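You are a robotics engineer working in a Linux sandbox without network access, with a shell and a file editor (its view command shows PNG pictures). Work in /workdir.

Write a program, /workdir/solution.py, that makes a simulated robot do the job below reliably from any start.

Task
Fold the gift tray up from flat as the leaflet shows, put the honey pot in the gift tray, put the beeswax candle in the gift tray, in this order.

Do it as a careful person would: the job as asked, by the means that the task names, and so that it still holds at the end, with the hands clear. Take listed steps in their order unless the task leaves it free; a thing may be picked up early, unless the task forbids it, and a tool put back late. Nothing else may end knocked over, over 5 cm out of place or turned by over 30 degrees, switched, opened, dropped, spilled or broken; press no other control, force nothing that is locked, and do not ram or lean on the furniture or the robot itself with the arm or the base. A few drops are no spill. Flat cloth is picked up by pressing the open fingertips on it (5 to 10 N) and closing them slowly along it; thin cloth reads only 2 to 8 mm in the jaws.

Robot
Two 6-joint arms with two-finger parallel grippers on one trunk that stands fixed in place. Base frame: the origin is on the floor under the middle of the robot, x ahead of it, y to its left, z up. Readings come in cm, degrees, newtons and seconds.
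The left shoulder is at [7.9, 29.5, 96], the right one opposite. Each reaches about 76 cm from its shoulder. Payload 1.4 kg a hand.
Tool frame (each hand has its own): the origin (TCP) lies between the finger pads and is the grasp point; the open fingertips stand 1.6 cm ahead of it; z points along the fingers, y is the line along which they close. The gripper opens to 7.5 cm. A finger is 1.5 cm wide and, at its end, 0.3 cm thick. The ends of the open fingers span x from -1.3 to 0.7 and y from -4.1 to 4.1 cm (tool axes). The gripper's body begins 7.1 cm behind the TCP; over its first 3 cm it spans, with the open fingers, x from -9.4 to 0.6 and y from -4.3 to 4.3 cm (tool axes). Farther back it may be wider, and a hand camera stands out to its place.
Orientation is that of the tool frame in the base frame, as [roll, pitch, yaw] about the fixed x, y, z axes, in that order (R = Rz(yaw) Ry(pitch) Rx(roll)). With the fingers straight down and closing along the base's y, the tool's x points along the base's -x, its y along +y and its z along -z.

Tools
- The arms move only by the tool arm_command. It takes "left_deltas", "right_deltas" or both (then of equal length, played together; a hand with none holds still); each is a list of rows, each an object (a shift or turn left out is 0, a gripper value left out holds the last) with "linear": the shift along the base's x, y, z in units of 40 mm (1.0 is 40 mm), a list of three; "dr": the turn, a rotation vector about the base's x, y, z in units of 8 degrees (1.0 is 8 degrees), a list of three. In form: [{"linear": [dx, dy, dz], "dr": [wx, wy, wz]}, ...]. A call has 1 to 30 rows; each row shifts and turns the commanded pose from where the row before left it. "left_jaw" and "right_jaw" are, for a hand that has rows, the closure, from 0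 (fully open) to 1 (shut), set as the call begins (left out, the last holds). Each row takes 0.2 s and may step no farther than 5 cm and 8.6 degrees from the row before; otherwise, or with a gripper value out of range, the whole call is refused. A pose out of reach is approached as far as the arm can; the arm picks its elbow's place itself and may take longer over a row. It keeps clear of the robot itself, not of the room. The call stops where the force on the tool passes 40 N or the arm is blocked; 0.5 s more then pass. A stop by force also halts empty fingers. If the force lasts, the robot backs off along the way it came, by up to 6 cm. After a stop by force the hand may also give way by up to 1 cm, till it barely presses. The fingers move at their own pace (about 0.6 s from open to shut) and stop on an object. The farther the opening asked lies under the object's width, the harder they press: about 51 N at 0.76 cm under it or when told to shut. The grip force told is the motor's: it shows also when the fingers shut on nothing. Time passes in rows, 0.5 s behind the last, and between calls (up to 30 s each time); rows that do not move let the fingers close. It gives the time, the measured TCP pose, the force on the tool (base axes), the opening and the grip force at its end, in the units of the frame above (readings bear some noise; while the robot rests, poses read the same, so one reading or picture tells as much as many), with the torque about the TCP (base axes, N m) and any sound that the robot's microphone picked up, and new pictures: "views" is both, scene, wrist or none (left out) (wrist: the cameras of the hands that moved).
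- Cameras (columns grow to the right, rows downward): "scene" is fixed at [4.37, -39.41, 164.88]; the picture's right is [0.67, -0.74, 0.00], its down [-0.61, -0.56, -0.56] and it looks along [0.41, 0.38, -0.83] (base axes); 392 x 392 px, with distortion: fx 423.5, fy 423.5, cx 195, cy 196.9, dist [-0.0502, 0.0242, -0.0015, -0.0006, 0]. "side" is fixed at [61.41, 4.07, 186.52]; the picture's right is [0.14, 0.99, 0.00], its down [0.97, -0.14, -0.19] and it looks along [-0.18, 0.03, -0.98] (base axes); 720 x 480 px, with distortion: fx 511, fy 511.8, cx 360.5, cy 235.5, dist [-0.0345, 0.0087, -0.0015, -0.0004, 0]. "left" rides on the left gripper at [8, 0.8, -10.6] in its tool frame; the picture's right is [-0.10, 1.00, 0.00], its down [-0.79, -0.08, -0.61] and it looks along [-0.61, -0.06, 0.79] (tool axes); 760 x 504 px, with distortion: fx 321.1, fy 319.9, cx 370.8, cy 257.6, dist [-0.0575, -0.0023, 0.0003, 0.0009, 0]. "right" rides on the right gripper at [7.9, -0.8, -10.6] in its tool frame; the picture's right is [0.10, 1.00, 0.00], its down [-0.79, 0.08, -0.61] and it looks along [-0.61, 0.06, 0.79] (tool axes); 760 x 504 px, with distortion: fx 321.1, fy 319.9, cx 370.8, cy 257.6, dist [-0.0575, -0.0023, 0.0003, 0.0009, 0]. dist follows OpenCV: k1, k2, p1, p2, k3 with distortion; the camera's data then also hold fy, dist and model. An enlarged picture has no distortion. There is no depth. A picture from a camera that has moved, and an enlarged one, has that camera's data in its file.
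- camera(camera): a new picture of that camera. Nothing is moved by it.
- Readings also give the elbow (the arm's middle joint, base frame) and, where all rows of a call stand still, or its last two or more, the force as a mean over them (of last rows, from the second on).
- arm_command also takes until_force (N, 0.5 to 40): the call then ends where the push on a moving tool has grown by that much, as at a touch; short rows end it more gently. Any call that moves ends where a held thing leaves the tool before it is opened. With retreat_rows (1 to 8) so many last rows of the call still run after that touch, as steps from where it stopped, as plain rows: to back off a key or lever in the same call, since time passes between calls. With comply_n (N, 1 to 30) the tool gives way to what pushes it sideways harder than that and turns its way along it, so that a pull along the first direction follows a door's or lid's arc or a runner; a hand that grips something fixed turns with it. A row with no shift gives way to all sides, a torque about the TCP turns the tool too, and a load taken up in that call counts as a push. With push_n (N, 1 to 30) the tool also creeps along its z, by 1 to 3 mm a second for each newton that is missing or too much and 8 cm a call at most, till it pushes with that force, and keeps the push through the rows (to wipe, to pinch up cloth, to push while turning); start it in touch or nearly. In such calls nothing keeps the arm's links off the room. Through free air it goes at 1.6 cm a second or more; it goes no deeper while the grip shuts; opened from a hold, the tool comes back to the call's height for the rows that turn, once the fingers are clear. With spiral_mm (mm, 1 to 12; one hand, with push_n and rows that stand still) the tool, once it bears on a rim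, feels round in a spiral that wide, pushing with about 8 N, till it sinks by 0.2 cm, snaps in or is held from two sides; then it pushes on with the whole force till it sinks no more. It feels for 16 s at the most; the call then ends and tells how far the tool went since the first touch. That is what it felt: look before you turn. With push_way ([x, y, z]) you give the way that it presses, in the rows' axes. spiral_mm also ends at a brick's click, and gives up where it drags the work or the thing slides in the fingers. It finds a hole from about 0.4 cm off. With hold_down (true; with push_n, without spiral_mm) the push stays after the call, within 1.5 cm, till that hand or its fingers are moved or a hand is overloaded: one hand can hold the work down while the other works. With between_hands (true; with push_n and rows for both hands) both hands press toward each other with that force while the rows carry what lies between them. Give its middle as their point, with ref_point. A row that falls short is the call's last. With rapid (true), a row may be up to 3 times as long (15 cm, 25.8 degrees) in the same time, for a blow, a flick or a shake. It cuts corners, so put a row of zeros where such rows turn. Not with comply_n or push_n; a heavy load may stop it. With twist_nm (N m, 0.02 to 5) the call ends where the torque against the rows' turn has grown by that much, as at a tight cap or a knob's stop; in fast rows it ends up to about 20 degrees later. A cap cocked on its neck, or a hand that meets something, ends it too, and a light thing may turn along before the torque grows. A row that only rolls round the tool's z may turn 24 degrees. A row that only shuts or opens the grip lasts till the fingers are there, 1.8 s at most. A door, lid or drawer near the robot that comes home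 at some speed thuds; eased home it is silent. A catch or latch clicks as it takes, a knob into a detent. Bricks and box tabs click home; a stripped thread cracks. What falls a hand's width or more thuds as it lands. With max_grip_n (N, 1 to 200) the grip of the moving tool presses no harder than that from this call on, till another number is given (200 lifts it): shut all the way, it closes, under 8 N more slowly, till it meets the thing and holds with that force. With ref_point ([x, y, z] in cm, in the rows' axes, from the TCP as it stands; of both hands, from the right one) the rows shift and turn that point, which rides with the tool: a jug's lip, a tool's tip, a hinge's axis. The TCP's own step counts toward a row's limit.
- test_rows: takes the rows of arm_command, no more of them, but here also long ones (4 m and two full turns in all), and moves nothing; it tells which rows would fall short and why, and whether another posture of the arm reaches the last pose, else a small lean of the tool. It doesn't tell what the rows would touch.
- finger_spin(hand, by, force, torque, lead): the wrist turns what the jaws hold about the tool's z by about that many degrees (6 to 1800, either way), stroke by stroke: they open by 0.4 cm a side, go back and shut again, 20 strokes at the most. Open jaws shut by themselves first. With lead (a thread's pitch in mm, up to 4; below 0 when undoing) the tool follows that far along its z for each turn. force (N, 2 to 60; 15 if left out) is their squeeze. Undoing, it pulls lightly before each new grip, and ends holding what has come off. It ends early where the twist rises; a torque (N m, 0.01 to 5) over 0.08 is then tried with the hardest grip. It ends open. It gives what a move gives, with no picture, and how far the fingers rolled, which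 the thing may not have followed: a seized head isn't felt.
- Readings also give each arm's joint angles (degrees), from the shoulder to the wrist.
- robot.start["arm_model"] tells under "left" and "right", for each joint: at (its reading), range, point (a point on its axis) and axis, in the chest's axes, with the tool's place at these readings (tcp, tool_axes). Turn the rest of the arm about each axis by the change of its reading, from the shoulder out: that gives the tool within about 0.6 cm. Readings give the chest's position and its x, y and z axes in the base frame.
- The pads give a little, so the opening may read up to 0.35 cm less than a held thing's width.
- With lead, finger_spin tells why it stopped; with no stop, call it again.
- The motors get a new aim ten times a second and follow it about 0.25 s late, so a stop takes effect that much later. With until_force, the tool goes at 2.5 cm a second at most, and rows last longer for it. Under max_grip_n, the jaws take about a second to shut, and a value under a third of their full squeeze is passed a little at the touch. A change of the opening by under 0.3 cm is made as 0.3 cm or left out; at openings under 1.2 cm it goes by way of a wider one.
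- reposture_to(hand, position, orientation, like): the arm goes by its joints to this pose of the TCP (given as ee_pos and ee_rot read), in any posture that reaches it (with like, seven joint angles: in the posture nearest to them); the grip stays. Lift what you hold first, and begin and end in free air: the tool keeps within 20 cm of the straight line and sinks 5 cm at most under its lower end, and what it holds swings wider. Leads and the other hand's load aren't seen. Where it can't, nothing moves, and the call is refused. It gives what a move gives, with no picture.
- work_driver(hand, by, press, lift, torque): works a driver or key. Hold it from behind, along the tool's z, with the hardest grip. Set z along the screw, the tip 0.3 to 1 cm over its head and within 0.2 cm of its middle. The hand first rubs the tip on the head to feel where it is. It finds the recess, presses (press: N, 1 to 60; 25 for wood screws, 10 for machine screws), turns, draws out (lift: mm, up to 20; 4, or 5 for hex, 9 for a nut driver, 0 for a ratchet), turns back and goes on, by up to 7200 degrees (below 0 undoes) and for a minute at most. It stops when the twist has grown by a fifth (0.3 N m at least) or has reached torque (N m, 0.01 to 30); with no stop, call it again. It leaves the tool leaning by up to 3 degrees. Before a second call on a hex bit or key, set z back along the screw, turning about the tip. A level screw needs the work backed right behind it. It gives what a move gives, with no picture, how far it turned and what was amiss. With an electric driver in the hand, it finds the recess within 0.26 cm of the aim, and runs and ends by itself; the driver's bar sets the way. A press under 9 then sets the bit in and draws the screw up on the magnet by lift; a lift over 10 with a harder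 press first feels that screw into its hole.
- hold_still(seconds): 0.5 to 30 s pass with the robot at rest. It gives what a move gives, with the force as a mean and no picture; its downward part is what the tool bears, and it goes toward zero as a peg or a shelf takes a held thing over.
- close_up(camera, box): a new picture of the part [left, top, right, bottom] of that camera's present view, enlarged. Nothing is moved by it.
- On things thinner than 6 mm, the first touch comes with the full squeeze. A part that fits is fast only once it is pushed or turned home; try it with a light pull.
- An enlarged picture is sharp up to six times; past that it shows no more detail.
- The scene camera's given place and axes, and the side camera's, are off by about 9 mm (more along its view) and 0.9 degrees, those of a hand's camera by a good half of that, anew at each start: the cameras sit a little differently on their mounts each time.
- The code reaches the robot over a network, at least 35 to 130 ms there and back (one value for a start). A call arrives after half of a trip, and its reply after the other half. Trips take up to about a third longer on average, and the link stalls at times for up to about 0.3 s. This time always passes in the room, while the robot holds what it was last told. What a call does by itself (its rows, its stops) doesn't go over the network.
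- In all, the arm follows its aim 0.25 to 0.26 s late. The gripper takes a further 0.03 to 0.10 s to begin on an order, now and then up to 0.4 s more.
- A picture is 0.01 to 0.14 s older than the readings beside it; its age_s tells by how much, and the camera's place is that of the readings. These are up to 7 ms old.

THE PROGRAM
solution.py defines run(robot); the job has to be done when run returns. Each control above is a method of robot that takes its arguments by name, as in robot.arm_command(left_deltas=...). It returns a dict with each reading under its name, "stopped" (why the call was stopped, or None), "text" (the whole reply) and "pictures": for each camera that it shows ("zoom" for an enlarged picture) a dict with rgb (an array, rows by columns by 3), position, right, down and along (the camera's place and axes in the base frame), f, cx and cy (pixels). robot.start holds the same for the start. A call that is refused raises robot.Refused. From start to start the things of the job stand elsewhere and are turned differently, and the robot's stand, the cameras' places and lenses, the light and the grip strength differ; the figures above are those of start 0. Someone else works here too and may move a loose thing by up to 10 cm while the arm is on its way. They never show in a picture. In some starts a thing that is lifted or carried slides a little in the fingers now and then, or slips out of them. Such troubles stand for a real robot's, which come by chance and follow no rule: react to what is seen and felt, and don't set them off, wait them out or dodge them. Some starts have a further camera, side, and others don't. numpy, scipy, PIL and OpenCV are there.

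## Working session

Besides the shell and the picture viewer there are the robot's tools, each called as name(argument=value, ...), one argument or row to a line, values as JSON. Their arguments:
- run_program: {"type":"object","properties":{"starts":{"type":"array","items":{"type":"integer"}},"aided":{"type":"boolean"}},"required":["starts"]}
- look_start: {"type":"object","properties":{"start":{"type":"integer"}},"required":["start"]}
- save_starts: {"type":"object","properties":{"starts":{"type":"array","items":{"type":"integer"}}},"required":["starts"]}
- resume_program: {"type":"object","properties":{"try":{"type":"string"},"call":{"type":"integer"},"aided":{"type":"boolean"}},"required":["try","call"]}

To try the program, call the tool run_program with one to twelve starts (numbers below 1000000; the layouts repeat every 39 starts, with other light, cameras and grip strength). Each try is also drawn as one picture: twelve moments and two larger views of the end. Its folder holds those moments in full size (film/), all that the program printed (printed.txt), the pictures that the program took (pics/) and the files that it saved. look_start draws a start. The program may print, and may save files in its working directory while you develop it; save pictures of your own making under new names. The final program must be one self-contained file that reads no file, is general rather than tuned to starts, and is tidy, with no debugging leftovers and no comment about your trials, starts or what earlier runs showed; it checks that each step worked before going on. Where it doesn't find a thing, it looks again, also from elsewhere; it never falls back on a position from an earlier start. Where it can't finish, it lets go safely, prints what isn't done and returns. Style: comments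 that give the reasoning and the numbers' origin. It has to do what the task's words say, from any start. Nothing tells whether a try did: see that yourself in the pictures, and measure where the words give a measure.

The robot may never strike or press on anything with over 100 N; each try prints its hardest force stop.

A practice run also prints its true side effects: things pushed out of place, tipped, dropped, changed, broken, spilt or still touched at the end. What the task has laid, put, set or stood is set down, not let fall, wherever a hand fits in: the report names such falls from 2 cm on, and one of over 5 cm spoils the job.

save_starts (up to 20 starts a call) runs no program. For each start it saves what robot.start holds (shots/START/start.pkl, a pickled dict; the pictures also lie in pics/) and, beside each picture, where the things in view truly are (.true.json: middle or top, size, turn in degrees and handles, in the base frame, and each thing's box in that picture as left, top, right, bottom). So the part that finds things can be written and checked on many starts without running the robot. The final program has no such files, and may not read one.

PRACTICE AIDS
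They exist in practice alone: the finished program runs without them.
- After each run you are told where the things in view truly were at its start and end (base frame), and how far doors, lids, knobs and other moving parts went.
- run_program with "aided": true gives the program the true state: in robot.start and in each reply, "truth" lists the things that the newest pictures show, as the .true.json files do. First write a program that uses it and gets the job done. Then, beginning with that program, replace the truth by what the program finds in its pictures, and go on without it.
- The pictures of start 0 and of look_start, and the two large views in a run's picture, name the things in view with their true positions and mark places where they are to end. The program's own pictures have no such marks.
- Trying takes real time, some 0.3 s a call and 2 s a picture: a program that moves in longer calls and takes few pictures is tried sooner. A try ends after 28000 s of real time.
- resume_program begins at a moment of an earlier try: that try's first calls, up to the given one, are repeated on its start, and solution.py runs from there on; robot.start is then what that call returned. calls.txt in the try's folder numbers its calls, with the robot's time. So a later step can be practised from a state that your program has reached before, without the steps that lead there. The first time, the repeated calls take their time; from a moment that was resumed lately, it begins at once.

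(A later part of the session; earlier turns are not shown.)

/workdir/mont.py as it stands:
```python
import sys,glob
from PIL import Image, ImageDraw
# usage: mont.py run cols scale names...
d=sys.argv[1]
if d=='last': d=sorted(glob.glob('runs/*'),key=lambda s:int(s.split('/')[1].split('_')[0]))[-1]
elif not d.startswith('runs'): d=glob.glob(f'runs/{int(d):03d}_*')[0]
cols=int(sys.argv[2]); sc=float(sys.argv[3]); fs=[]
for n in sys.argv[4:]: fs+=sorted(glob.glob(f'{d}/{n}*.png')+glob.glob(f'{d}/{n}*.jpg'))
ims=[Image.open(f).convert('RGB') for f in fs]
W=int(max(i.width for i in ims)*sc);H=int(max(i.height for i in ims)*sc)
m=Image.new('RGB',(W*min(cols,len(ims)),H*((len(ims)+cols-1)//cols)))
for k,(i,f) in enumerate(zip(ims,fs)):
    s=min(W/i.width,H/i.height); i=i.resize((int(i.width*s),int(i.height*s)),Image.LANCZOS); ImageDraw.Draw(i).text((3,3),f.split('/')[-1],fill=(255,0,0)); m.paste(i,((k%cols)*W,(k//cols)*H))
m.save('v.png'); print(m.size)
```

```bash
cd /workdir && for R in runs/049_* runs/05[0-3]_*; do grep -A2 "stand_up:" $R/out.txt 2>/dev/null | grep -m2 "fit.*| T" | cut -c1-170 | sed -E "s/E[-0-9\/?]+//g; s/O[-0-9\/?]+//g; s/^/${R:5} /"; done; sed -n '/=== step 4 /,/=== step 8 /p' runs/053_start16/out.txt | grep -v "review\|notice\|back_off" | cut -c1-200
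```

```text
049_start0 60 fit29 r ok 131/162 m4 (36.7,3.5,0.7) l5,0 y1.3 W32/0   | T (36.7,3.2,0.8) l7,0 y1.0 W27/6  
049_start0 86 fit43 l ok 128/156 m14 (36.4,4.7,0.7) l-9,0 y1.7 W62/26   | T (36.5,4.5,1.1) l11,0 y1.0 W63/23  
049_start13 60 fit29 r ok 137/161 m3 (36.4,1.2,0.7) l4,1 y0.8 W30/0   | T (37.1,1.1,0.8) l5,0 y0.0 W29/4  
049_start13 86 fit42 l ok 120/160 m12 (36.6,2.4,0.7) l-8,0 y1.8 W62/27   | T (37.3,2.4,1.0) l10,0 y1.0 W64/24  
049_start24 63 fit32 r ok 137/168 m5 (42.2,-1.4,0.8) l4,0 y-1.1 W31/1   | T (41.7,-0.6,0.8) l6,0 y0.0 W28/4  
049_start24 89 fit46 l ok 142/184 m13 (42.3,-0.2,0.9) l-9,0 y-0.8 W60/30   | T (41.9,0.7,1.2) l11,0 y1.0 W63/22 
050_start0 59 fit29 r ok 136/170 m5 (36.8,2.9,0.6) l3,1 y0.1 W30/0   | T (36.7,2.4,0.6) l3,0 y-1.0 W30/3  
050_start0 86 fit42 l ok 128/160 m11 (36.9,4.1,0.7) l-8,0 y0.9 W63/28   | T (37.0,3.7,1.0) l10,0 y1.0 W64/24 
050_start16 242 fit119 r ok 137/157 m4 (30.3,-2.6,0.5) l3,1 y-1.2 W32/1   | T (29.5,-2.6,0.5) l4,0 y-1.0 W30/4  
050_start16 270 fit132 l ok 109/144 m7 (30.1,-1.7,0.8) l-6,1 y-1.7 W62/28   | T (29.2,-1.6,0.9) l8,0 y-1.0 W64/26  
050_start19 131 fit65 r ok 136/161 m4 (30.0,-1.6,0.5) l3,0 y-0.9 W30/1   | T (31.3,-2.5,0.6) l4,0 y-1.0 W30/4  
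050_start19 158 fit78 l ok 136/166 m12 (29.9,-0.5,0.8) l-8,0 y0.1 W63/28   | T (31.3,-1.4,0.9) l9,0 y-1.0 W64/24  
050_start2 149 fit74 r ok 134/165 m3 (30.2,-1.7,0.4) l2,0 y-1.2 W31/0   | T (30.7,-2.4,0.4) l3,0 y-2.0 W31/3  
050_start2 176 fit87 l ok 141/167 m10 (29.8,-0.8,0.7) l-7,0 y-0.5 W63/28   | T (30.4,-1.4,0.9) l8,0 y-1.0 W64/26  
052_start0 78 fit29 r ok 139/172 m4 (36.9,2.9,0.7) l3,1 y-2.0 W30/0   | T (36.8,2.4,0.7) l4,0 y-3.0 W30/3  
052_start0 205 fit46 l ok 127/164 m13 (37.0,4.1,0.8) l-8,0 y-0.8 W62/28   | T (37.6,3.8,1.0) l10,0 y-1.0 W63/24  
052_start23 187 fit45 r ok 135/162 m4 (30.2,-0.8,0.6) l4,0 y-2.8 W30/1   | T (30.0,-0.8,0.7) l6,0 y-3.0 W28/5  
052_start23 219 fit59 l ok 118/149 m10 (30.7,0.6,0.8) l-7,1 y-3.0 W62/29   | T (30.7,0.6,0.9) l9,0 y-3.0 W64/25  
052_start25 162 fit43 r ok 143/166 m5 (31.2,-0.9,0.7) l5,0 y0.2 W30/0   | T (31.3,-0.7,0.9) l7,0 y1.0 W27/5  
052_start25 243 fit58 l ok 141/172 m11 (31.1,0.1,0.5) l-7,0 y-0.7 W63/26   | T (31.1,0.3,0.8) l8,0 y-1.0 W64/26  
052_start26 128 fit76 r ok 139/163 m4 (30.5,-1.1,0.6) l5,0 y-3.3 W29/1   | T (29.7,-1.4,0.7) l6,0 y-4.0 W28/5  
052_start26 159 fit89 l ok 127/156 m13 (30.7,0.3,0.7) l-8,1 y-2.2 W63/28   | T (30.2,0.2,1.0) l9,0 y-3.0 W64/24 
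053_start0 59 fit40 r ok 139/169 m6 (36.9,2.7,0.8) l4,2 y-2.8 W29/1   | T (36.8,2.2,0.8) l4,0 y-4.0 W30/3  
053_start0 86 fit65 l ok 124/161 m12 (36.8,4.0,0.7) l-8,0 y-1.8 W62/28   | T (36.9,3.6,1.0) l10,0 y-2.0 W64/24  
053_start14 59 fit39 r ok 137/164 m3 (31.7,-0.8,0.5) l3,0 y0.1 W31/1   | T (32.1,-0.8,0.5) l4,0 y0.0 W30/4 
053_start14 86 fit64 l ok 124/155 m13 (31.6,0.3,0.9) l-9,0 y2.0 W62/28   | T (32.1,0.3,1.1) l11,0 y2.0 W64/23  
053_start16 136 fit95 r ok 143/160 m6 (31.1,-1.4,0.9) l5,0 y1.2 W31/-1   | T (30.2,-1.1,1.1) l8,0 y1.0 W26/6  
053_start16 163 fit119 l ok 116/151 m10 (31.1,-0.4,0.9) l-7,1 y-0.6 W62/27   | T (29.9,-0.2,1.0) l9,0 y0.0 W63/25  
053_start26 94 fit44 r ok 141/167 m4 (30.7,-0.9,0.7) l4,0 y176.9 W0/29   | T (30.0,-1.3,0.7) l5,0 y176.0 W5/28  
053_start26 121 fit66 l BAD 0/77 m298 (30.8,-0.8,0.0) y177.5 W30/64   | T (30.1,0.0,0.9) l8,0 y176.0 W25/64  
053_start29 62 fit54 r ok 139/175 m3 (42.9,-0.1,0.5) l3,0 y-1.7 W33/0   | T (41.8,-0.1,0.6) l5,0 y-2.0 W29/4 
053_start29 89 fit77 l ok 144/174 m11 (43.3,1.6,0.7) l-8,1 y-1.4 W63/28   | T (42.1,1.7,0.9) l9,0 y-1.0 W63/25
053_start5 104 fit54 r ok 142/173 m3 (30.4,-1.4,0.4) l3,0 y-6.4 W31/1   | T (30.9,-1.4,0.6) l4,0 y-7.0 W30/3  
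053_start5 131 fit78 l ok 142/171 m11 (30.5,-0.1,0.8) l-8,1 y-5.4 W63/27   | T (30.9,-0.1,1.0) l9,0 y-6.0 W64/25  
=== step 4 call 60 t79
>>> first_wall []
   test right (row 6: the arm would meet the robot's body; short by 2.5 cm and 1.0 d
   test right (row 6: the arm would meet the robot's body; short by 1.7 cm and 1.0 d
   test right (row 6: the arm would meet the robot's body; short by 2.6 cm and 1.0 d
   test right (row 6: the arm would meet the robot's body; short by 1.9 cm and 1.0 d
   test left  (row 7: the arm would meet the robot's body; short by 0.7 cm and 0.0 d
   choose seesaw the blank 288 best 2.2 took 2.2 [('wall', -1), 2.6] r cam173 tilt37 way39 l cam-166 tilt28 way-81
67 t86 first_wall:1340 r 36.7,-11.1,6.3 off -0.7,-0.0,-0.5 2° gap 5.46
67 t86 first_wall:1340 l 19.3,1.2,3.6 off -0.5,0.1,-0.1 1° gap 0.0
69 fit31 l ok 76/95 m4 (31.8,0.1,0.0) y5.4 W1/0 E1/1/1/1 O0/0/1/1/-1/-1
69 fit32 r ok 111/146 m2 (31.8,0.1,0.0) y5.3 E1/1/2/1 O0/0/1/1/-1/-1
70 t89 first_wall:1343 r 36.7,-11.1,3.3 off -0.1,0.0,-0.1 1° gap 5.46
70 t89 first_wall:1343 l 15.8,1.2,0.6 off 0.3,0.1,0.1 0° gap 0.0
71 t90 tip:1347 l 15.8,1.2,0.1 off 0.1,0.1,0.0 0° gap 0.0 F [ 0.  0. -1.]
73 fit33 r BAD 43/92 m1 (31.6,0.1,2.2) l0,-10 y5.3 E1/1/2/1 O0/0/1/1/-1/-1 | T (30.1,0.4,2.6) l11,0 y6.0 O0/0/0/-4/0/0
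73 fit34 l BAD 6/16 m5 (31.6,0.1,2.2) l0,-10 y5.3 E1/1/2/1 O0/0/1/1/-1/-1
73 fit35 r BAD 50/103 m4 (31.8,0.1,1.3) l0,-6 y5.3 E1/1/2/1 O0/0/1/1/-1/-1
73 fit36 l BAD 2/17 m1 (31.8,0.1,1.3) l0,-6 y5.3 E1/1/2/1 O0/0/1/1/-1/-1
73 fit37 r BAD 34/80 m3 (31.4,0.1,3.0) l0,-14 y5.3 E1/1/2/1 O0/0/1/1/-1/-1
73 fit38 l BAD 0/14 m1 (31.4,0.1,3.0) l0,-14 y5.3 E1/1/2/1 O0/0/1/1/-1/-1
73 fit39 r BAD 3/113 m5 (31.8,0.1,0.4) l0,-2 y5.3 E1/1/2/1 O0/0/1/1/-1/-1
73 fit40 l BAD 10/20 m7 (31.8,0.1,0.4) l0,-2 y5.3 E1/1/2/1 O0/0/1/1/-1/-1
73 fit41 r BAD 34/78 m4 (31.2,0.1,3.9) l0,-18 y5.3 E1/1/2/1 O0/0/1/1/-1/-1
73 fit42 l BAD 0/13 m1 (31.2,0.1,3.9) l0,-18 y5.3 E1/1/2/1 O0/0/1/1/-1/-1
73 fit43 r BAD 37/84 m0 (31.6,0.1,2.2) l0,-10 y5.3 E1/1/2/1 O0/0/1/1/-1/-1
73 fit44 l BAD 2/28 m4 (31.6,0.1,2.2) l0,-10 y5.3 E1/1/2/1 O0/0/1/1/-1/-1
73 fit45 r BAD 29/81 m0 (31.8,0.1,1.3) l0,-6 y5.3 E1/1/2/1 O0/0/1/1/-1/-1
73 fit46 l BAD 4/31 m4 (31.8,0.1,1.3) l0,-6 y5.3 E1/1/2/1 O0/0/1/1/-1/-1
73 fit47 r ok 31/53 m1 (31.3,-2.2,4.6) l0,-10 y11.3 E1/1/1/1 O0/0/1/1/-1/-1
73 fit48 l BAD 2/24 m718 (31.3,-2.2,4.6) l0,-10 y11.3 E1/1/1/1 O0/0/1/1/-1/-1
73 fit49 l BAD 0/13 m16 (31.3,-2.2,4.6) l0,-10 y11.3 E1/1/1/1 O0/0/1/1/-1/-1
73 fit50 r BAD 30/75 m1 (31.8,0.1,0.4) l0,-2 y5.3 E1/1/2/1 O0/0/1/1/-1/-1
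73 fit51 l BAD 6/41 m5 (31.8,0.1,0.4) l0,-2 y5.3 E1/1/2/1 O0/0/1/1/-1/-1
73 fit52 r BAD 47/107 m4 (31.2,0.1,3.9) l0,-18 y5.3 E1/1/2/1 O0/0/1/1/-1/-1
73 fit53 l BAD 1/24 m6 (31.2,0.1,3.9) l0,-18 y5.3 E1/1/2/1 O0/0/1/1/-1/-1
   !! 74 ["left hand out of reach, approached as far as the arm can=row 1 (row 1: the arm would meet the robot's body; short by 0.3 cm and 0.0 degrees)"]
74 t93 tip:1347 l 15.7,1.3,0.2 off 0.0,0.0,0.0 0° gap 0.0
FAILED a move ended early (left hand out of reach, approached as far as the arm can) first_wall:1349 scoop:1298 tip:1347
   test left  (row 2: the arm would meet the robot's body; short by 5.6 cm and 0.0 d
   test left  (row 1: the arm would meet the robot's body; short by 3.9 cm and 1.0 d
86 fit54 l ok 184/208 m9 (31.1,-0.8,0.0) y2.9 W-1/1 E1/0/1/1 O0/0/0/1/-1/-1 | T (30.1,0.0,0.1) y3.0 O0/0/0/-1/0/0
86 fit55 r ok 189/212 m5 (31.2,-0.5,-0.0) y3.1 E0/0/1/0 O0/0/1/1/-1/-1
<<< (31.2,-0.5,-0.0) y3.1 E0/0/1/0 O0/0/1/1/-1/-1 | T (30.1,0.0,0.1) y3.0 O0/0/0/-1/0/0 edge 19.1
=== step 5 call 86 t111
>>> first_wall []
   test right (row 7: the arm would meet the robot's body; short by 2.5 cm and 1.0 d
   test left  (row 8: the arm would meet the robot's body; short by 1.5 cm and 0.0 d
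   test right (row 8: the arm would meet the robot's body; short by 1.7 cm and 1.0 d
   test right (row 7: the arm would meet the robot's body; short by 1.4 cm and 0.0 d
   test right (row 7: the arm would meet the robot's body; short by 0.6 cm and 0.0 d
   test left  (row 8: the arm would meet the robot's body; short by 0.6 cm and 0.0 d
   test left  (row 8: the arm would meet the robot's body; short by 0.4 cm and 0.0 d
   test right (row 7: the arm would meet the robot's body; short by 2.6 cm and 1.0 d
   test right (row 8: the arm would meet the robot's body; short by 1.9 cm and 1.0 d
   test right (row 8: the arm would meet the robot's body; short by 1.0 cm and 0.0 d
   choose seesaw the blank 288 best 2.2 took 1.9 [('wall', 1), 1.5] l cam-171 tilt27 way-52 r cam167 tilt32 way86
98 t117 first_wall:1340 l 34.3,11.2,6.2 off -0.5,0.1,-0.4 1° gap 5.5
98 t117 first_wall:1340 r 20.4,-3.8,3.6 off -0.5,-0.2,-0.2 1° gap 0.0
100 fit56 l ok 121/156 m4 (31.3,-0.5,-0.0) y3.1 W-1/0 E1/0/1/0 O0/0/1/1/-1/-1
100 fit57 r ok 102/112 m15 (31.1,-0.4,0.0) y2.9 E1/1/1/0 O0/0/1/1/-1/-1
101 t121 first_wall:1343 l 34.3,11.2,3.2 off -0.1,0.0,-0.1 1° gap 5.5
101 t121 first_wall:1343 r 16.9,-3.8,0.6 off -0.0,-0.2,0.1 1° gap 0.0
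102 t122 tip:1347 r 16.9,-3.8,0.3 off -0.0,-0.2,-0.0 0° gap 0.0 F [ 0.  0. -3.]
104 fit58 l BAD 58/124 m3 (30.9,-0.4,2.3) l0,-11 y2.9 E1/1/1/0 O0/0/1/1/-1/-1 | T (29.5,0.0,3.2) l14,0 y3.0 O0/0/0/-4/0/0
104 fit59 r BAD 0/12 m9 (30.9,-0.4,2.3) l0,-11 y2.9 E1/1/1/0 O0/0/1/1/-1/-1
104 fit60 l BAD 59/130 m9 (31.0,-0.4,1.5) l0,-7 y2.9 E1/1/1/0 O0/0/1/1/-1/-1
104 fit61 r BAD 0/27 m9 (31.0,-0.4,1.5) l0,-7 y2.9 E1/1/1/0 O0/0/1/1/-1/-1
104 fit62 l BAD 56/119 m1 (30.7,-0.4,3.2) l0,-15 y2.9 E1/1/1/0 O0/0/1/1/-1/-1
104 fit63 r BAD 0/43 m6 (30.7,-0.4,3.2) l0,-15 y2.9 E1/1/1/0 O0/0/1/1/-1/-1
104 fit64 l BAD 5/132 m5 (31.1,-0.4,0.7) l0,-3 y2.9 E1/1/1/0 O0/0/1/1/-1/-1
104 fit65 r BAD 0/32 m7 (31.1,-0.4,0.7) l0,-3 y2.9 E1/1/1/0 O0/0/1/1/-1/-1
104 fit66 l BAD 42/118 m4 (30.4,-0.4,4.0) l0,-19 y2.9 E1/1/1/0 O0/0/1/1/-1/-1
104 fit67 r BAD 0/12 m8 (30.4,-0.4,4.0) l0,-19 y2.9 E1/1/1/0 O0/0/1/1/-1/-1
104 fit68 l BAD 81/184 m8 (30.9,-0.4,2.3) l0,-11 y2.9 E1/1/1/0 O0/0/1/1/-1/-1
104 fit69 r BAD 0/37 m3 (30.9,-0.4,2.3) l0,-11 y2.9 E1/1/1/0 O0/0/1/1/-1/-1
104 fit70 l BAD 84/192 m10 (31.0,-0.4,1.5) l0,-7 y2.9 E1/1/1/0 O0/0/1/1/-1/-1
104 fit71 r BAD 0/32 m3 (31.0,-0.4,1.5) l0,-7 y2.9 E1/1/1/0 O0/0/1/1/-1/-1
104 fit72 l BAD 70/136 m2 (30.7,-0.4,3.2) l0,-15 y2.9 E1/1/1/0 O0/0/1/1/-1/-1
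104 fit73 r BAD 0/28 m3 (30.7,-0.4,3.2) l0,-15 y2.9 E1/1/1/0 O0/0/1/1/-1/-1
104 fit74 l BAD 43/107 m1 (31.1,-0.4,0.7) l0,-3 y2.9 E1/1/1/0 O0/0/1/1/-1/-1
104 fit75 r BAD 0/36 m3 (31.1,-0.4,0.7) l0,-3 y2.9 E1/1/1/0 O0/0/1/1/-1/-1
104 fit76 l BAD 28/111 m2 (30.4,-0.4,4.0) l0,-19 y2.9 E1/1/1/0 O0/0/1/1/-1/-1
104 fit77 r BAD 0/30 m3 (30.4,-0.4,4.0) l0,-19 y2.9 E1/1/1/0 O0/0/1/1/-1/-1
FAILED the tray was not seen first_wall:1349 scoop:1301 look:1044
114 fit78 l ok 191/224 m1 (31.0,-0.7,0.0) y2.5 W-1/0 E1/0/1/1 O0/0/1/1/-1/-1 | T (30.0,0.0,0.1) y3.0 O0/0/0/-1/0/0
114 fit79 r ok 177/202 m2 (31.2,-0.5,-0.0) y2.6 E1/0/1/0 O0/1/1/1/-1/-1
<<< (31.2,-0.5,-0.0) y2.6 E1/0/1/0 O0/1/1/1/-1/-1 | T (30.0,0.0,0.1) y3.0 O0/0/0/-1/0/0 edge 19.1
=== step 6 call 114 t142
>>> first_wall []
   test right (row 7: the arm would meet the robot's body; short by 2.6 cm and 1.0 d
   test right (row 8: the arm would meet the robot's body; short by 2.0 cm and 1.0 d
   test right (row 7: the arm would meet the robot's body; short by 1.5 cm and 0.0 d
   test right (row 7: the arm would meet the robot's body; short by 1.4 cm and 0.0 d
   test right (row 7: the arm would meet the robot's body; short by 2.5 cm and 1.0 d
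   test right (row 7: the arm would meet the robot's body; short by 1.2 cm and 0.0 d
   test right (row 17: the arm would meet the robot's body; short by 2.5 cm and 1.0 
   test left  (row 8: the arm would meet the robot's body; short by 0.6 cm and 0.0 d
   test left  (row 8: the arm would meet the robot's body; short by 1.5 cm and 0.0 d
   choose seesaw the blank 288 best 2.2 took 1.9 [('wall', 1), 1.5] l cam-172 tilt27 way-52 r cam167 tilt32 way86
125 t148 first_wall:1340 l 34.4,11.1,6.2 off -0.4,0.1,-0.4 1° gap 5.5
125 t148 first_wall:1340 r 20.4,-5.6,3.6 off -0.6,-0.5,-0.1 1° gap 0.0
127 fit80 l ok 122/157 m4 (31.2,-0.5,-0.0) y2.7 W0/-1 E1/0/1/0 O0/0/1/1/-1/-1
127 fit81 r ok 86/101 m10 (31.0,-0.4,0.0) y2.4 W0/-1 E1/1/1/-1 O0/0/1/1/-1/-1
128 t151 first_wall:1343 l 34.4,11.1,3.2 off 0.1,0.1,-0.0 1° gap 5.5
128 t151 first_wall:1343 r 16.9,-5.6,0.6 off -0.1,-0.3,0.1 1° gap 0.0
129 t153 tip:1347 r 16.9,-5.6,0.3 off -0.1,-0.2,0.0 1° gap 0.0 F [ 0.  0. -3.]
131 fit82 l ok 88/146 m1 (31.0,-0.5,2.1) l0,-10 y3.1 W-1/0 E2/1/1/-1 O0/1/2/1/-1/-1 | T (29.7,-0.1,2.3) l10,0 y3.0 O0/0/0/-4/0/0
131 fit83 r BAD 0/32 m159 (31.0,-0.5,2.1) l0,-10 y3.1 W-1/0 E2/1/1/-1 O0/1/2/1/-1/-1
131 fit84 r BAD 0/42 m24 (31.0,-0.5,2.1) l0,-10 y3.1 W-1/0 E2/1/1/-1 O0/1/2/1/-1/-1
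131 fit85 l ok 88/148 m2 (31.2,-0.6,2.0) l0,-10 y3.0 W-1/0 E2/1/1/-1 O1/0/1/1/-1/-1
131 fit86 r BAD 0/41 m65 (31.2,-0.6,2.0) l0,-10 y3.0 W-1/0 E2/1/1/-1 O1/0/1/1/-1/-1
131 fit87 r BAD 0/39 m25 (31.2,-0.6,2.0) l0,-10 y3.0 W-1/0 E2/1/1/-1 O1/0/1/1/-1/-1
131 fit88 l BAD 35/138 m7 (30.6,-0.4,3.1) l0,-15 y2.4 W0/-1 E1/1/1/-1 O0/0/1/1/-1/-1
131 fit89 r BAD 0/34 m10 (30.6,-0.4,3.1) l0,-15 y2.4 W0/-1 E1/1/1/-1 O0/0/1/1/-1/-1
131 fit90 l ok 84/148 m7 (31.3,-0.6,1.9) l0,-10 y3.0 W0/1 E0/1/1/-1 O1/0/1/1/-1/-1
131 fit91 r BAD 0/40 m166 (31.3,-0.6,1.9) l0,-10 y3.0 W0/1 E0/1/1/-1 O1/0/1/1/-1/-1
131 fit92 r BAD 0/37 m24 (31.3,-0.6,1.9) l0,-10 y3.0 W0/1 E0/1/1/-1 O1/0/1/1/-1/-1
131 fit93 l BAD 10/116 m3 (30.4,-0.4,3.9) l0,-19 y2.4 W0/-1 E1/1/1/-1 O0/0/1/1/-1/-1
131 fit94 r BAD 0/38 m9 (30.4,-0.4,3.9) l0,-19 y2.4 W0/-1 E1/1/1/-1 O0/0/1/1/-1/-1
132 t156 scoop:1294 l 34.3,6.6,3.2 off -0.2,0.0,-0.1 0° gap 5.5
133 t159 first_wall:1350 r 20.4,-5.6,3.6 off -0.0,-0.2,-0.3 0° gap 0.0
134 t162 first_wall:1351 r 30.1,-14.5,20.6 off -0.0,-0.3,0.1 0° gap 0.0
135 t164 stand_up:1307 l 34.3,6.6,3.2 off 0.3,-0.2,0.2 1° gap 0.21
136 fit95 r ok 143/160 m6 (31.1,-1.4,0.9) l5,0 y1.2 W31/-1 E1/1/0/-1 O0/0/1/1/-1/-1 | T (30.2,-1.1,1.1) l8,0 y1.0 W26/6 E0/0/0/1 O0/0/0/-1/0/0
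137 t166 stand_up:1311 r 30.2,-21.9,30.5 off 0.5,0.2,0.2 1° gap 0.0
138 t170 swing:1242 l 34.7,3.1,2.7 off 0.1,-0.9,0.4 2° gap 0.21
140 t176 swing:1242 l 34.6,5.4,2.8 off 0.0,0.1,0.3 1° gap 0.21
141 t178 let_go:1259 l 34.6,5.4,2.8 off 0.1,-0.0,0.3 1° gap 3.01
142 t180 let_go:1260 l 33.3,7.0,6.8 off 0.2,-0.2,0.0 0° gap 3.01
145 fit96 l ok 180/196 m2 (31.2,-1.5,-0.0) y1.1 W62/1 E4/1/1/0 O1/0/1/2/-1/-1 | T (30.1,-1.0,0.0) y1.0 W64/1 E0/0/1/1 O1/0/0/0/0/0
145 fit97 r ok 168/177 m4 (31.2,-1.4,-0.0) y1.1 W62/0 E3/2/1/-1 O0/1/1/2/-1/-1
145 fit98 l ok 180/196 m7 (31.2,-1.5,0.0) y1.1 W62/1 E4/1/1/0 O1/0/1/2/-1/-1
145 fit99 r ok 168/177 m3 (31.2,-1.4,-0.0) y1.2 W62/0 E3/2/1/-1 O0/1/2/2/-1/-1
145 fit100 l ok 132/203 m1 (31.2,-1.5,-0.0) y1.2 W22/1 E1/1/2/0 O1/1/1/2/-1/-1
145 fit101 r ok 161/177 m6 (31.2,-1.4,-0.0) y1.1 W29/1 E4/1/1/-1 O0/0/1/2/-1/-1
145 fit102 l ok 132/205 m1 (31.2,-1.5,-0.0) y1.2 W0/1 E1/1/2/0 O1/1/1/2/-1/-1
145 fit103 r ok 161/182 m16 (31.2,-1.4,-0.0) y1.1 W27/0 E4/1/1/-1 O0/1/1/2/-1/-1
<<< (31.2,-1.4,-0.0) y1.1 W62/0 E3/2/1/-1 O0/1/1/2/-1/-1 | T (30.1,-1.0,0.0) y1.0 W64/1 E0/0/1/1 O1/0/0/0/0/0 edge 19.0
=== step 7 call 145 t182
>>> second_wall [-1]
   choose tip the blank up 180 best 3.5 took 3.5 [] r cam-179 tilt22 way91 l cam-166 tilt29 way-81
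147 t188 second_wall:1374 r 28.4,-12.8,6.1 off -0.5,-0.0,-0.1 1° gap 5.5
147 t188 second_wall:1374 l 35.2,7.4,6.0 off -0.3,-0.0,0.1 1° gap 3.01
149 fit104 l ok 135/154 m8 (31.1,-1.4,0.0) y1.1 W63/1 E2/2/1/0 O0/1/2/3/-1/-1
149 fit105 r ok 169/204 m5 (31.2,-1.4,-0.0) y1.1 W63/1 E1/1/1/0 O0/1/2/3/-1/-1
150 t190 second_wall:1378 r 28.4,-12.8,3.1 off -0.5,0.0,-0.2 1° gap 5.5
151 t191 take:1357 l 34.0,5.4,2.2 off -0.1,0.1,0.3 0° gap 3.01
152 t193 take:1358 l 34.0,5.4,2.2 off 0.1,-0.0,0.2 0° gap 0.21
153 t194 tip:1383 l 34.0,5.7,2.0 off 0.0,0.0,0.2 1° gap 0.21
154 t196 tip:1383 l 34.0,6.1,1.7 off 0.0,-0.0,0.2 1° gap 0.21
156 fit106 r BAD 94/171 m1 (31.2,-1.3,1.0) l-10,0 y1.1 W53/1 E1/1/1/0 O0/1/2/3/-1/-1 | T (29.8,-0.9,1.1) l11,0 y1.0 W54/1 E0/0/1/1 O1/0/0/0/0/0
156 fit107 l ok 72/101 m1 (30.9,-1.2,1.2) l-11,0 y0.9 W54/2 E1/1/1/2 O1/1/2/3/-1/-1
156 fit108 r ok 94/169 m6 (30.9,-1.3,1.0) l-10,0 y0.4 W53/1 E2/0/2/1 O1/1/1/3/-1/-1
156 fit109 r BAD 88/170 m2 (31.2,-1.4,0.6) l-6,0 y1.1 W53/1 E1/1/1/0 O0/1/2/3/-1/-1
156 fit110 l BAD 57/104 m3 (31.2,-1.4,0.6) l-6,0 y1.1 W53/1 E1/1/1/0 O0/1/2/3/-1/-1
156 fit111 r BAD 54/149 m2 (31.2,-1.2,1.4) l-14,0 y1.1 W53/1 E1/1/1/0 O0/1/2/3/-1/-1
156 fit112 l ok 56/86 m5 (30.3,-0.3,1.7) l-11,0 y1.1 W52/-2 E1/1/2/2 O0/1/2/3/-1/-1
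156 fit113 r BAD 59/149 m20 (30.3,-0.3,1.7) l-11,0 y1.1 W52/-2 E1/1/2/2 O0/1/2/3/-1/-1
156 fit114 r BAD 95/198 m13 (31.2,-1.4,0.2) l-2,0 y1.1 W53/1 E1/1/1/0 O0/1/2/3/-1/-1
156 fit115 l BAD 3/132 m13 (31.2,-1.4,0.2) l-2,0 y1.1 W53/1 E1/1/1/0 O0/1/2/3/-1/-1
156 fit116 r ok 69/99 m6 (31.3,-2.1,2.2) l-19,0 y1.2 W58/0 E2/1/1/2 O0/1/2/3/-1/-1
156 fit117 l BAD 0/100 m63 (31.3,-2.1,2.2) l-19,0 y1.2 W58/0 E2/1/1/2 O0/1/2/3/-1/-1
156 fit118 l BAD 1/99 m7 (31.3,-2.1,2.2) l-19,0 y1.2 W58/0 E2/1/1/2 O0/1/2/3/-1/-1
157 t200 scoop:1294 r 27.9,-8.0,3.1 off -0.4,-0.3,0.0 1° gap 5.5
158 t201 second_wall:1389 l 34.0,5.4,2.2 off -0.1,-0.3,0.2 2° gap 0.21
159 t203 let_go:1259 l 34.0,5.4,2.2 off 0.0,0.0,-0.1 0° gap 3.01
160 t204 let_go:1260 l 35.2,7.4,6.1 off -0.2,-0.0,-0.5 1° gap 3.01
161 t207 second_wall:1392 l 30.2,12.7,20.6 off 0.0,0.1,0.2 1° gap 3.01
162 t209 stand_up:1307 r 27.9,-8.0,3.1 off -0.3,-0.0,0.1 1° gap 0.21
163 fit119 l ok 116/151 m10 (31.1,-0.4,0.9) l-7,1 y-0.6 W62/27 E0/1/2/0 O0/1/1/3/-1/-1 | T (29.9,-0.2,1.0) l9,0 y0.0 W63/25 E0/0/1/1 O1/0/0/0/0/0
164 t211 stand_up:1311 l 30.1,20.0,30.5 off 0.4,-0.2,0.1 1° gap 3.01
   !! 165 ["right hand out of reach, approached as far as the arm can=row 1 (row 1: the arm would meet the robot's body; short by 0.6 cm and 2.0 degrees)"]
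165 t212 swing:1242 r 27.6,-8.1,3.3 off 0.0,0.0,0.0 0° gap 0.21
FAILED a move ended early (right hand out of reach, approached as far as the arm can) second_wall:1393 stand_up:1312 crease:1247 swing:1242
176 fit120 l ok 163/180 m8 (31.0,-0.9,-0.0) y-0.4 W62/79 E4/1/2/0 O1/1/1/3/-1/-1 | T (30.0,-0.2,0.1) y0.0 W63/9 E0/0/0/1
176 fit121 r ok 112/179 m6 (31.1,-0.7,0.0) y-0.3 W62/81 E3/1/2/0 O0/1/1/3/-1/-1
176 fit122 l ok 182/195 m22 (31.0,-1.0,-0.0) y-0.5 W62/11 E4/1/1/0 O1/1/1/3/-1/-1
176 fit123 r ok 164/181 m6 (31.1,-0.8,0.0) y-0.1 W62/10 E3/1/1/0 O0/1/1/3/-1/-1
176 fit124 l ok 181/195 m6 (30.9,-0.9,-0.0) y-0.4 W62/10 E4/1/1/0 O1/1/1/3/-1/-1
176 fit125 r ok 163/180 m5 (31.1,-0.8,-0.0) y-0.1 W62/9 E3/1/1/-1 O0/1/1/3/-1/-1
176 fit126 l ok 182/195 m4 (30.9,-0.9,-0.0) y-0.4 W62/9 E4/1/1/0 O0/1/1/3/-1/-1
176 fit127 r ok 163/180 m5 (31.1,-0.8,-0.0) y-0.1 W62/8 E3/1/1/-1 O-1/1/2/3/-1/-1
<<< (31.1,-0.8,0.0) y-0.1 W62/10 E3/1/1/0 O0/1/1/3/-1/-1 | T (30.0,-0.2,0.1) y0.0 W63/9 E0/0/0/1 edge 19.0
=== step 8 call 176 t227
```

```bash
cd /workdir && python3 mont.py runs/053_start16 2 1 o033 o058 o082 o106
```

```text
(1520, 1008)
```

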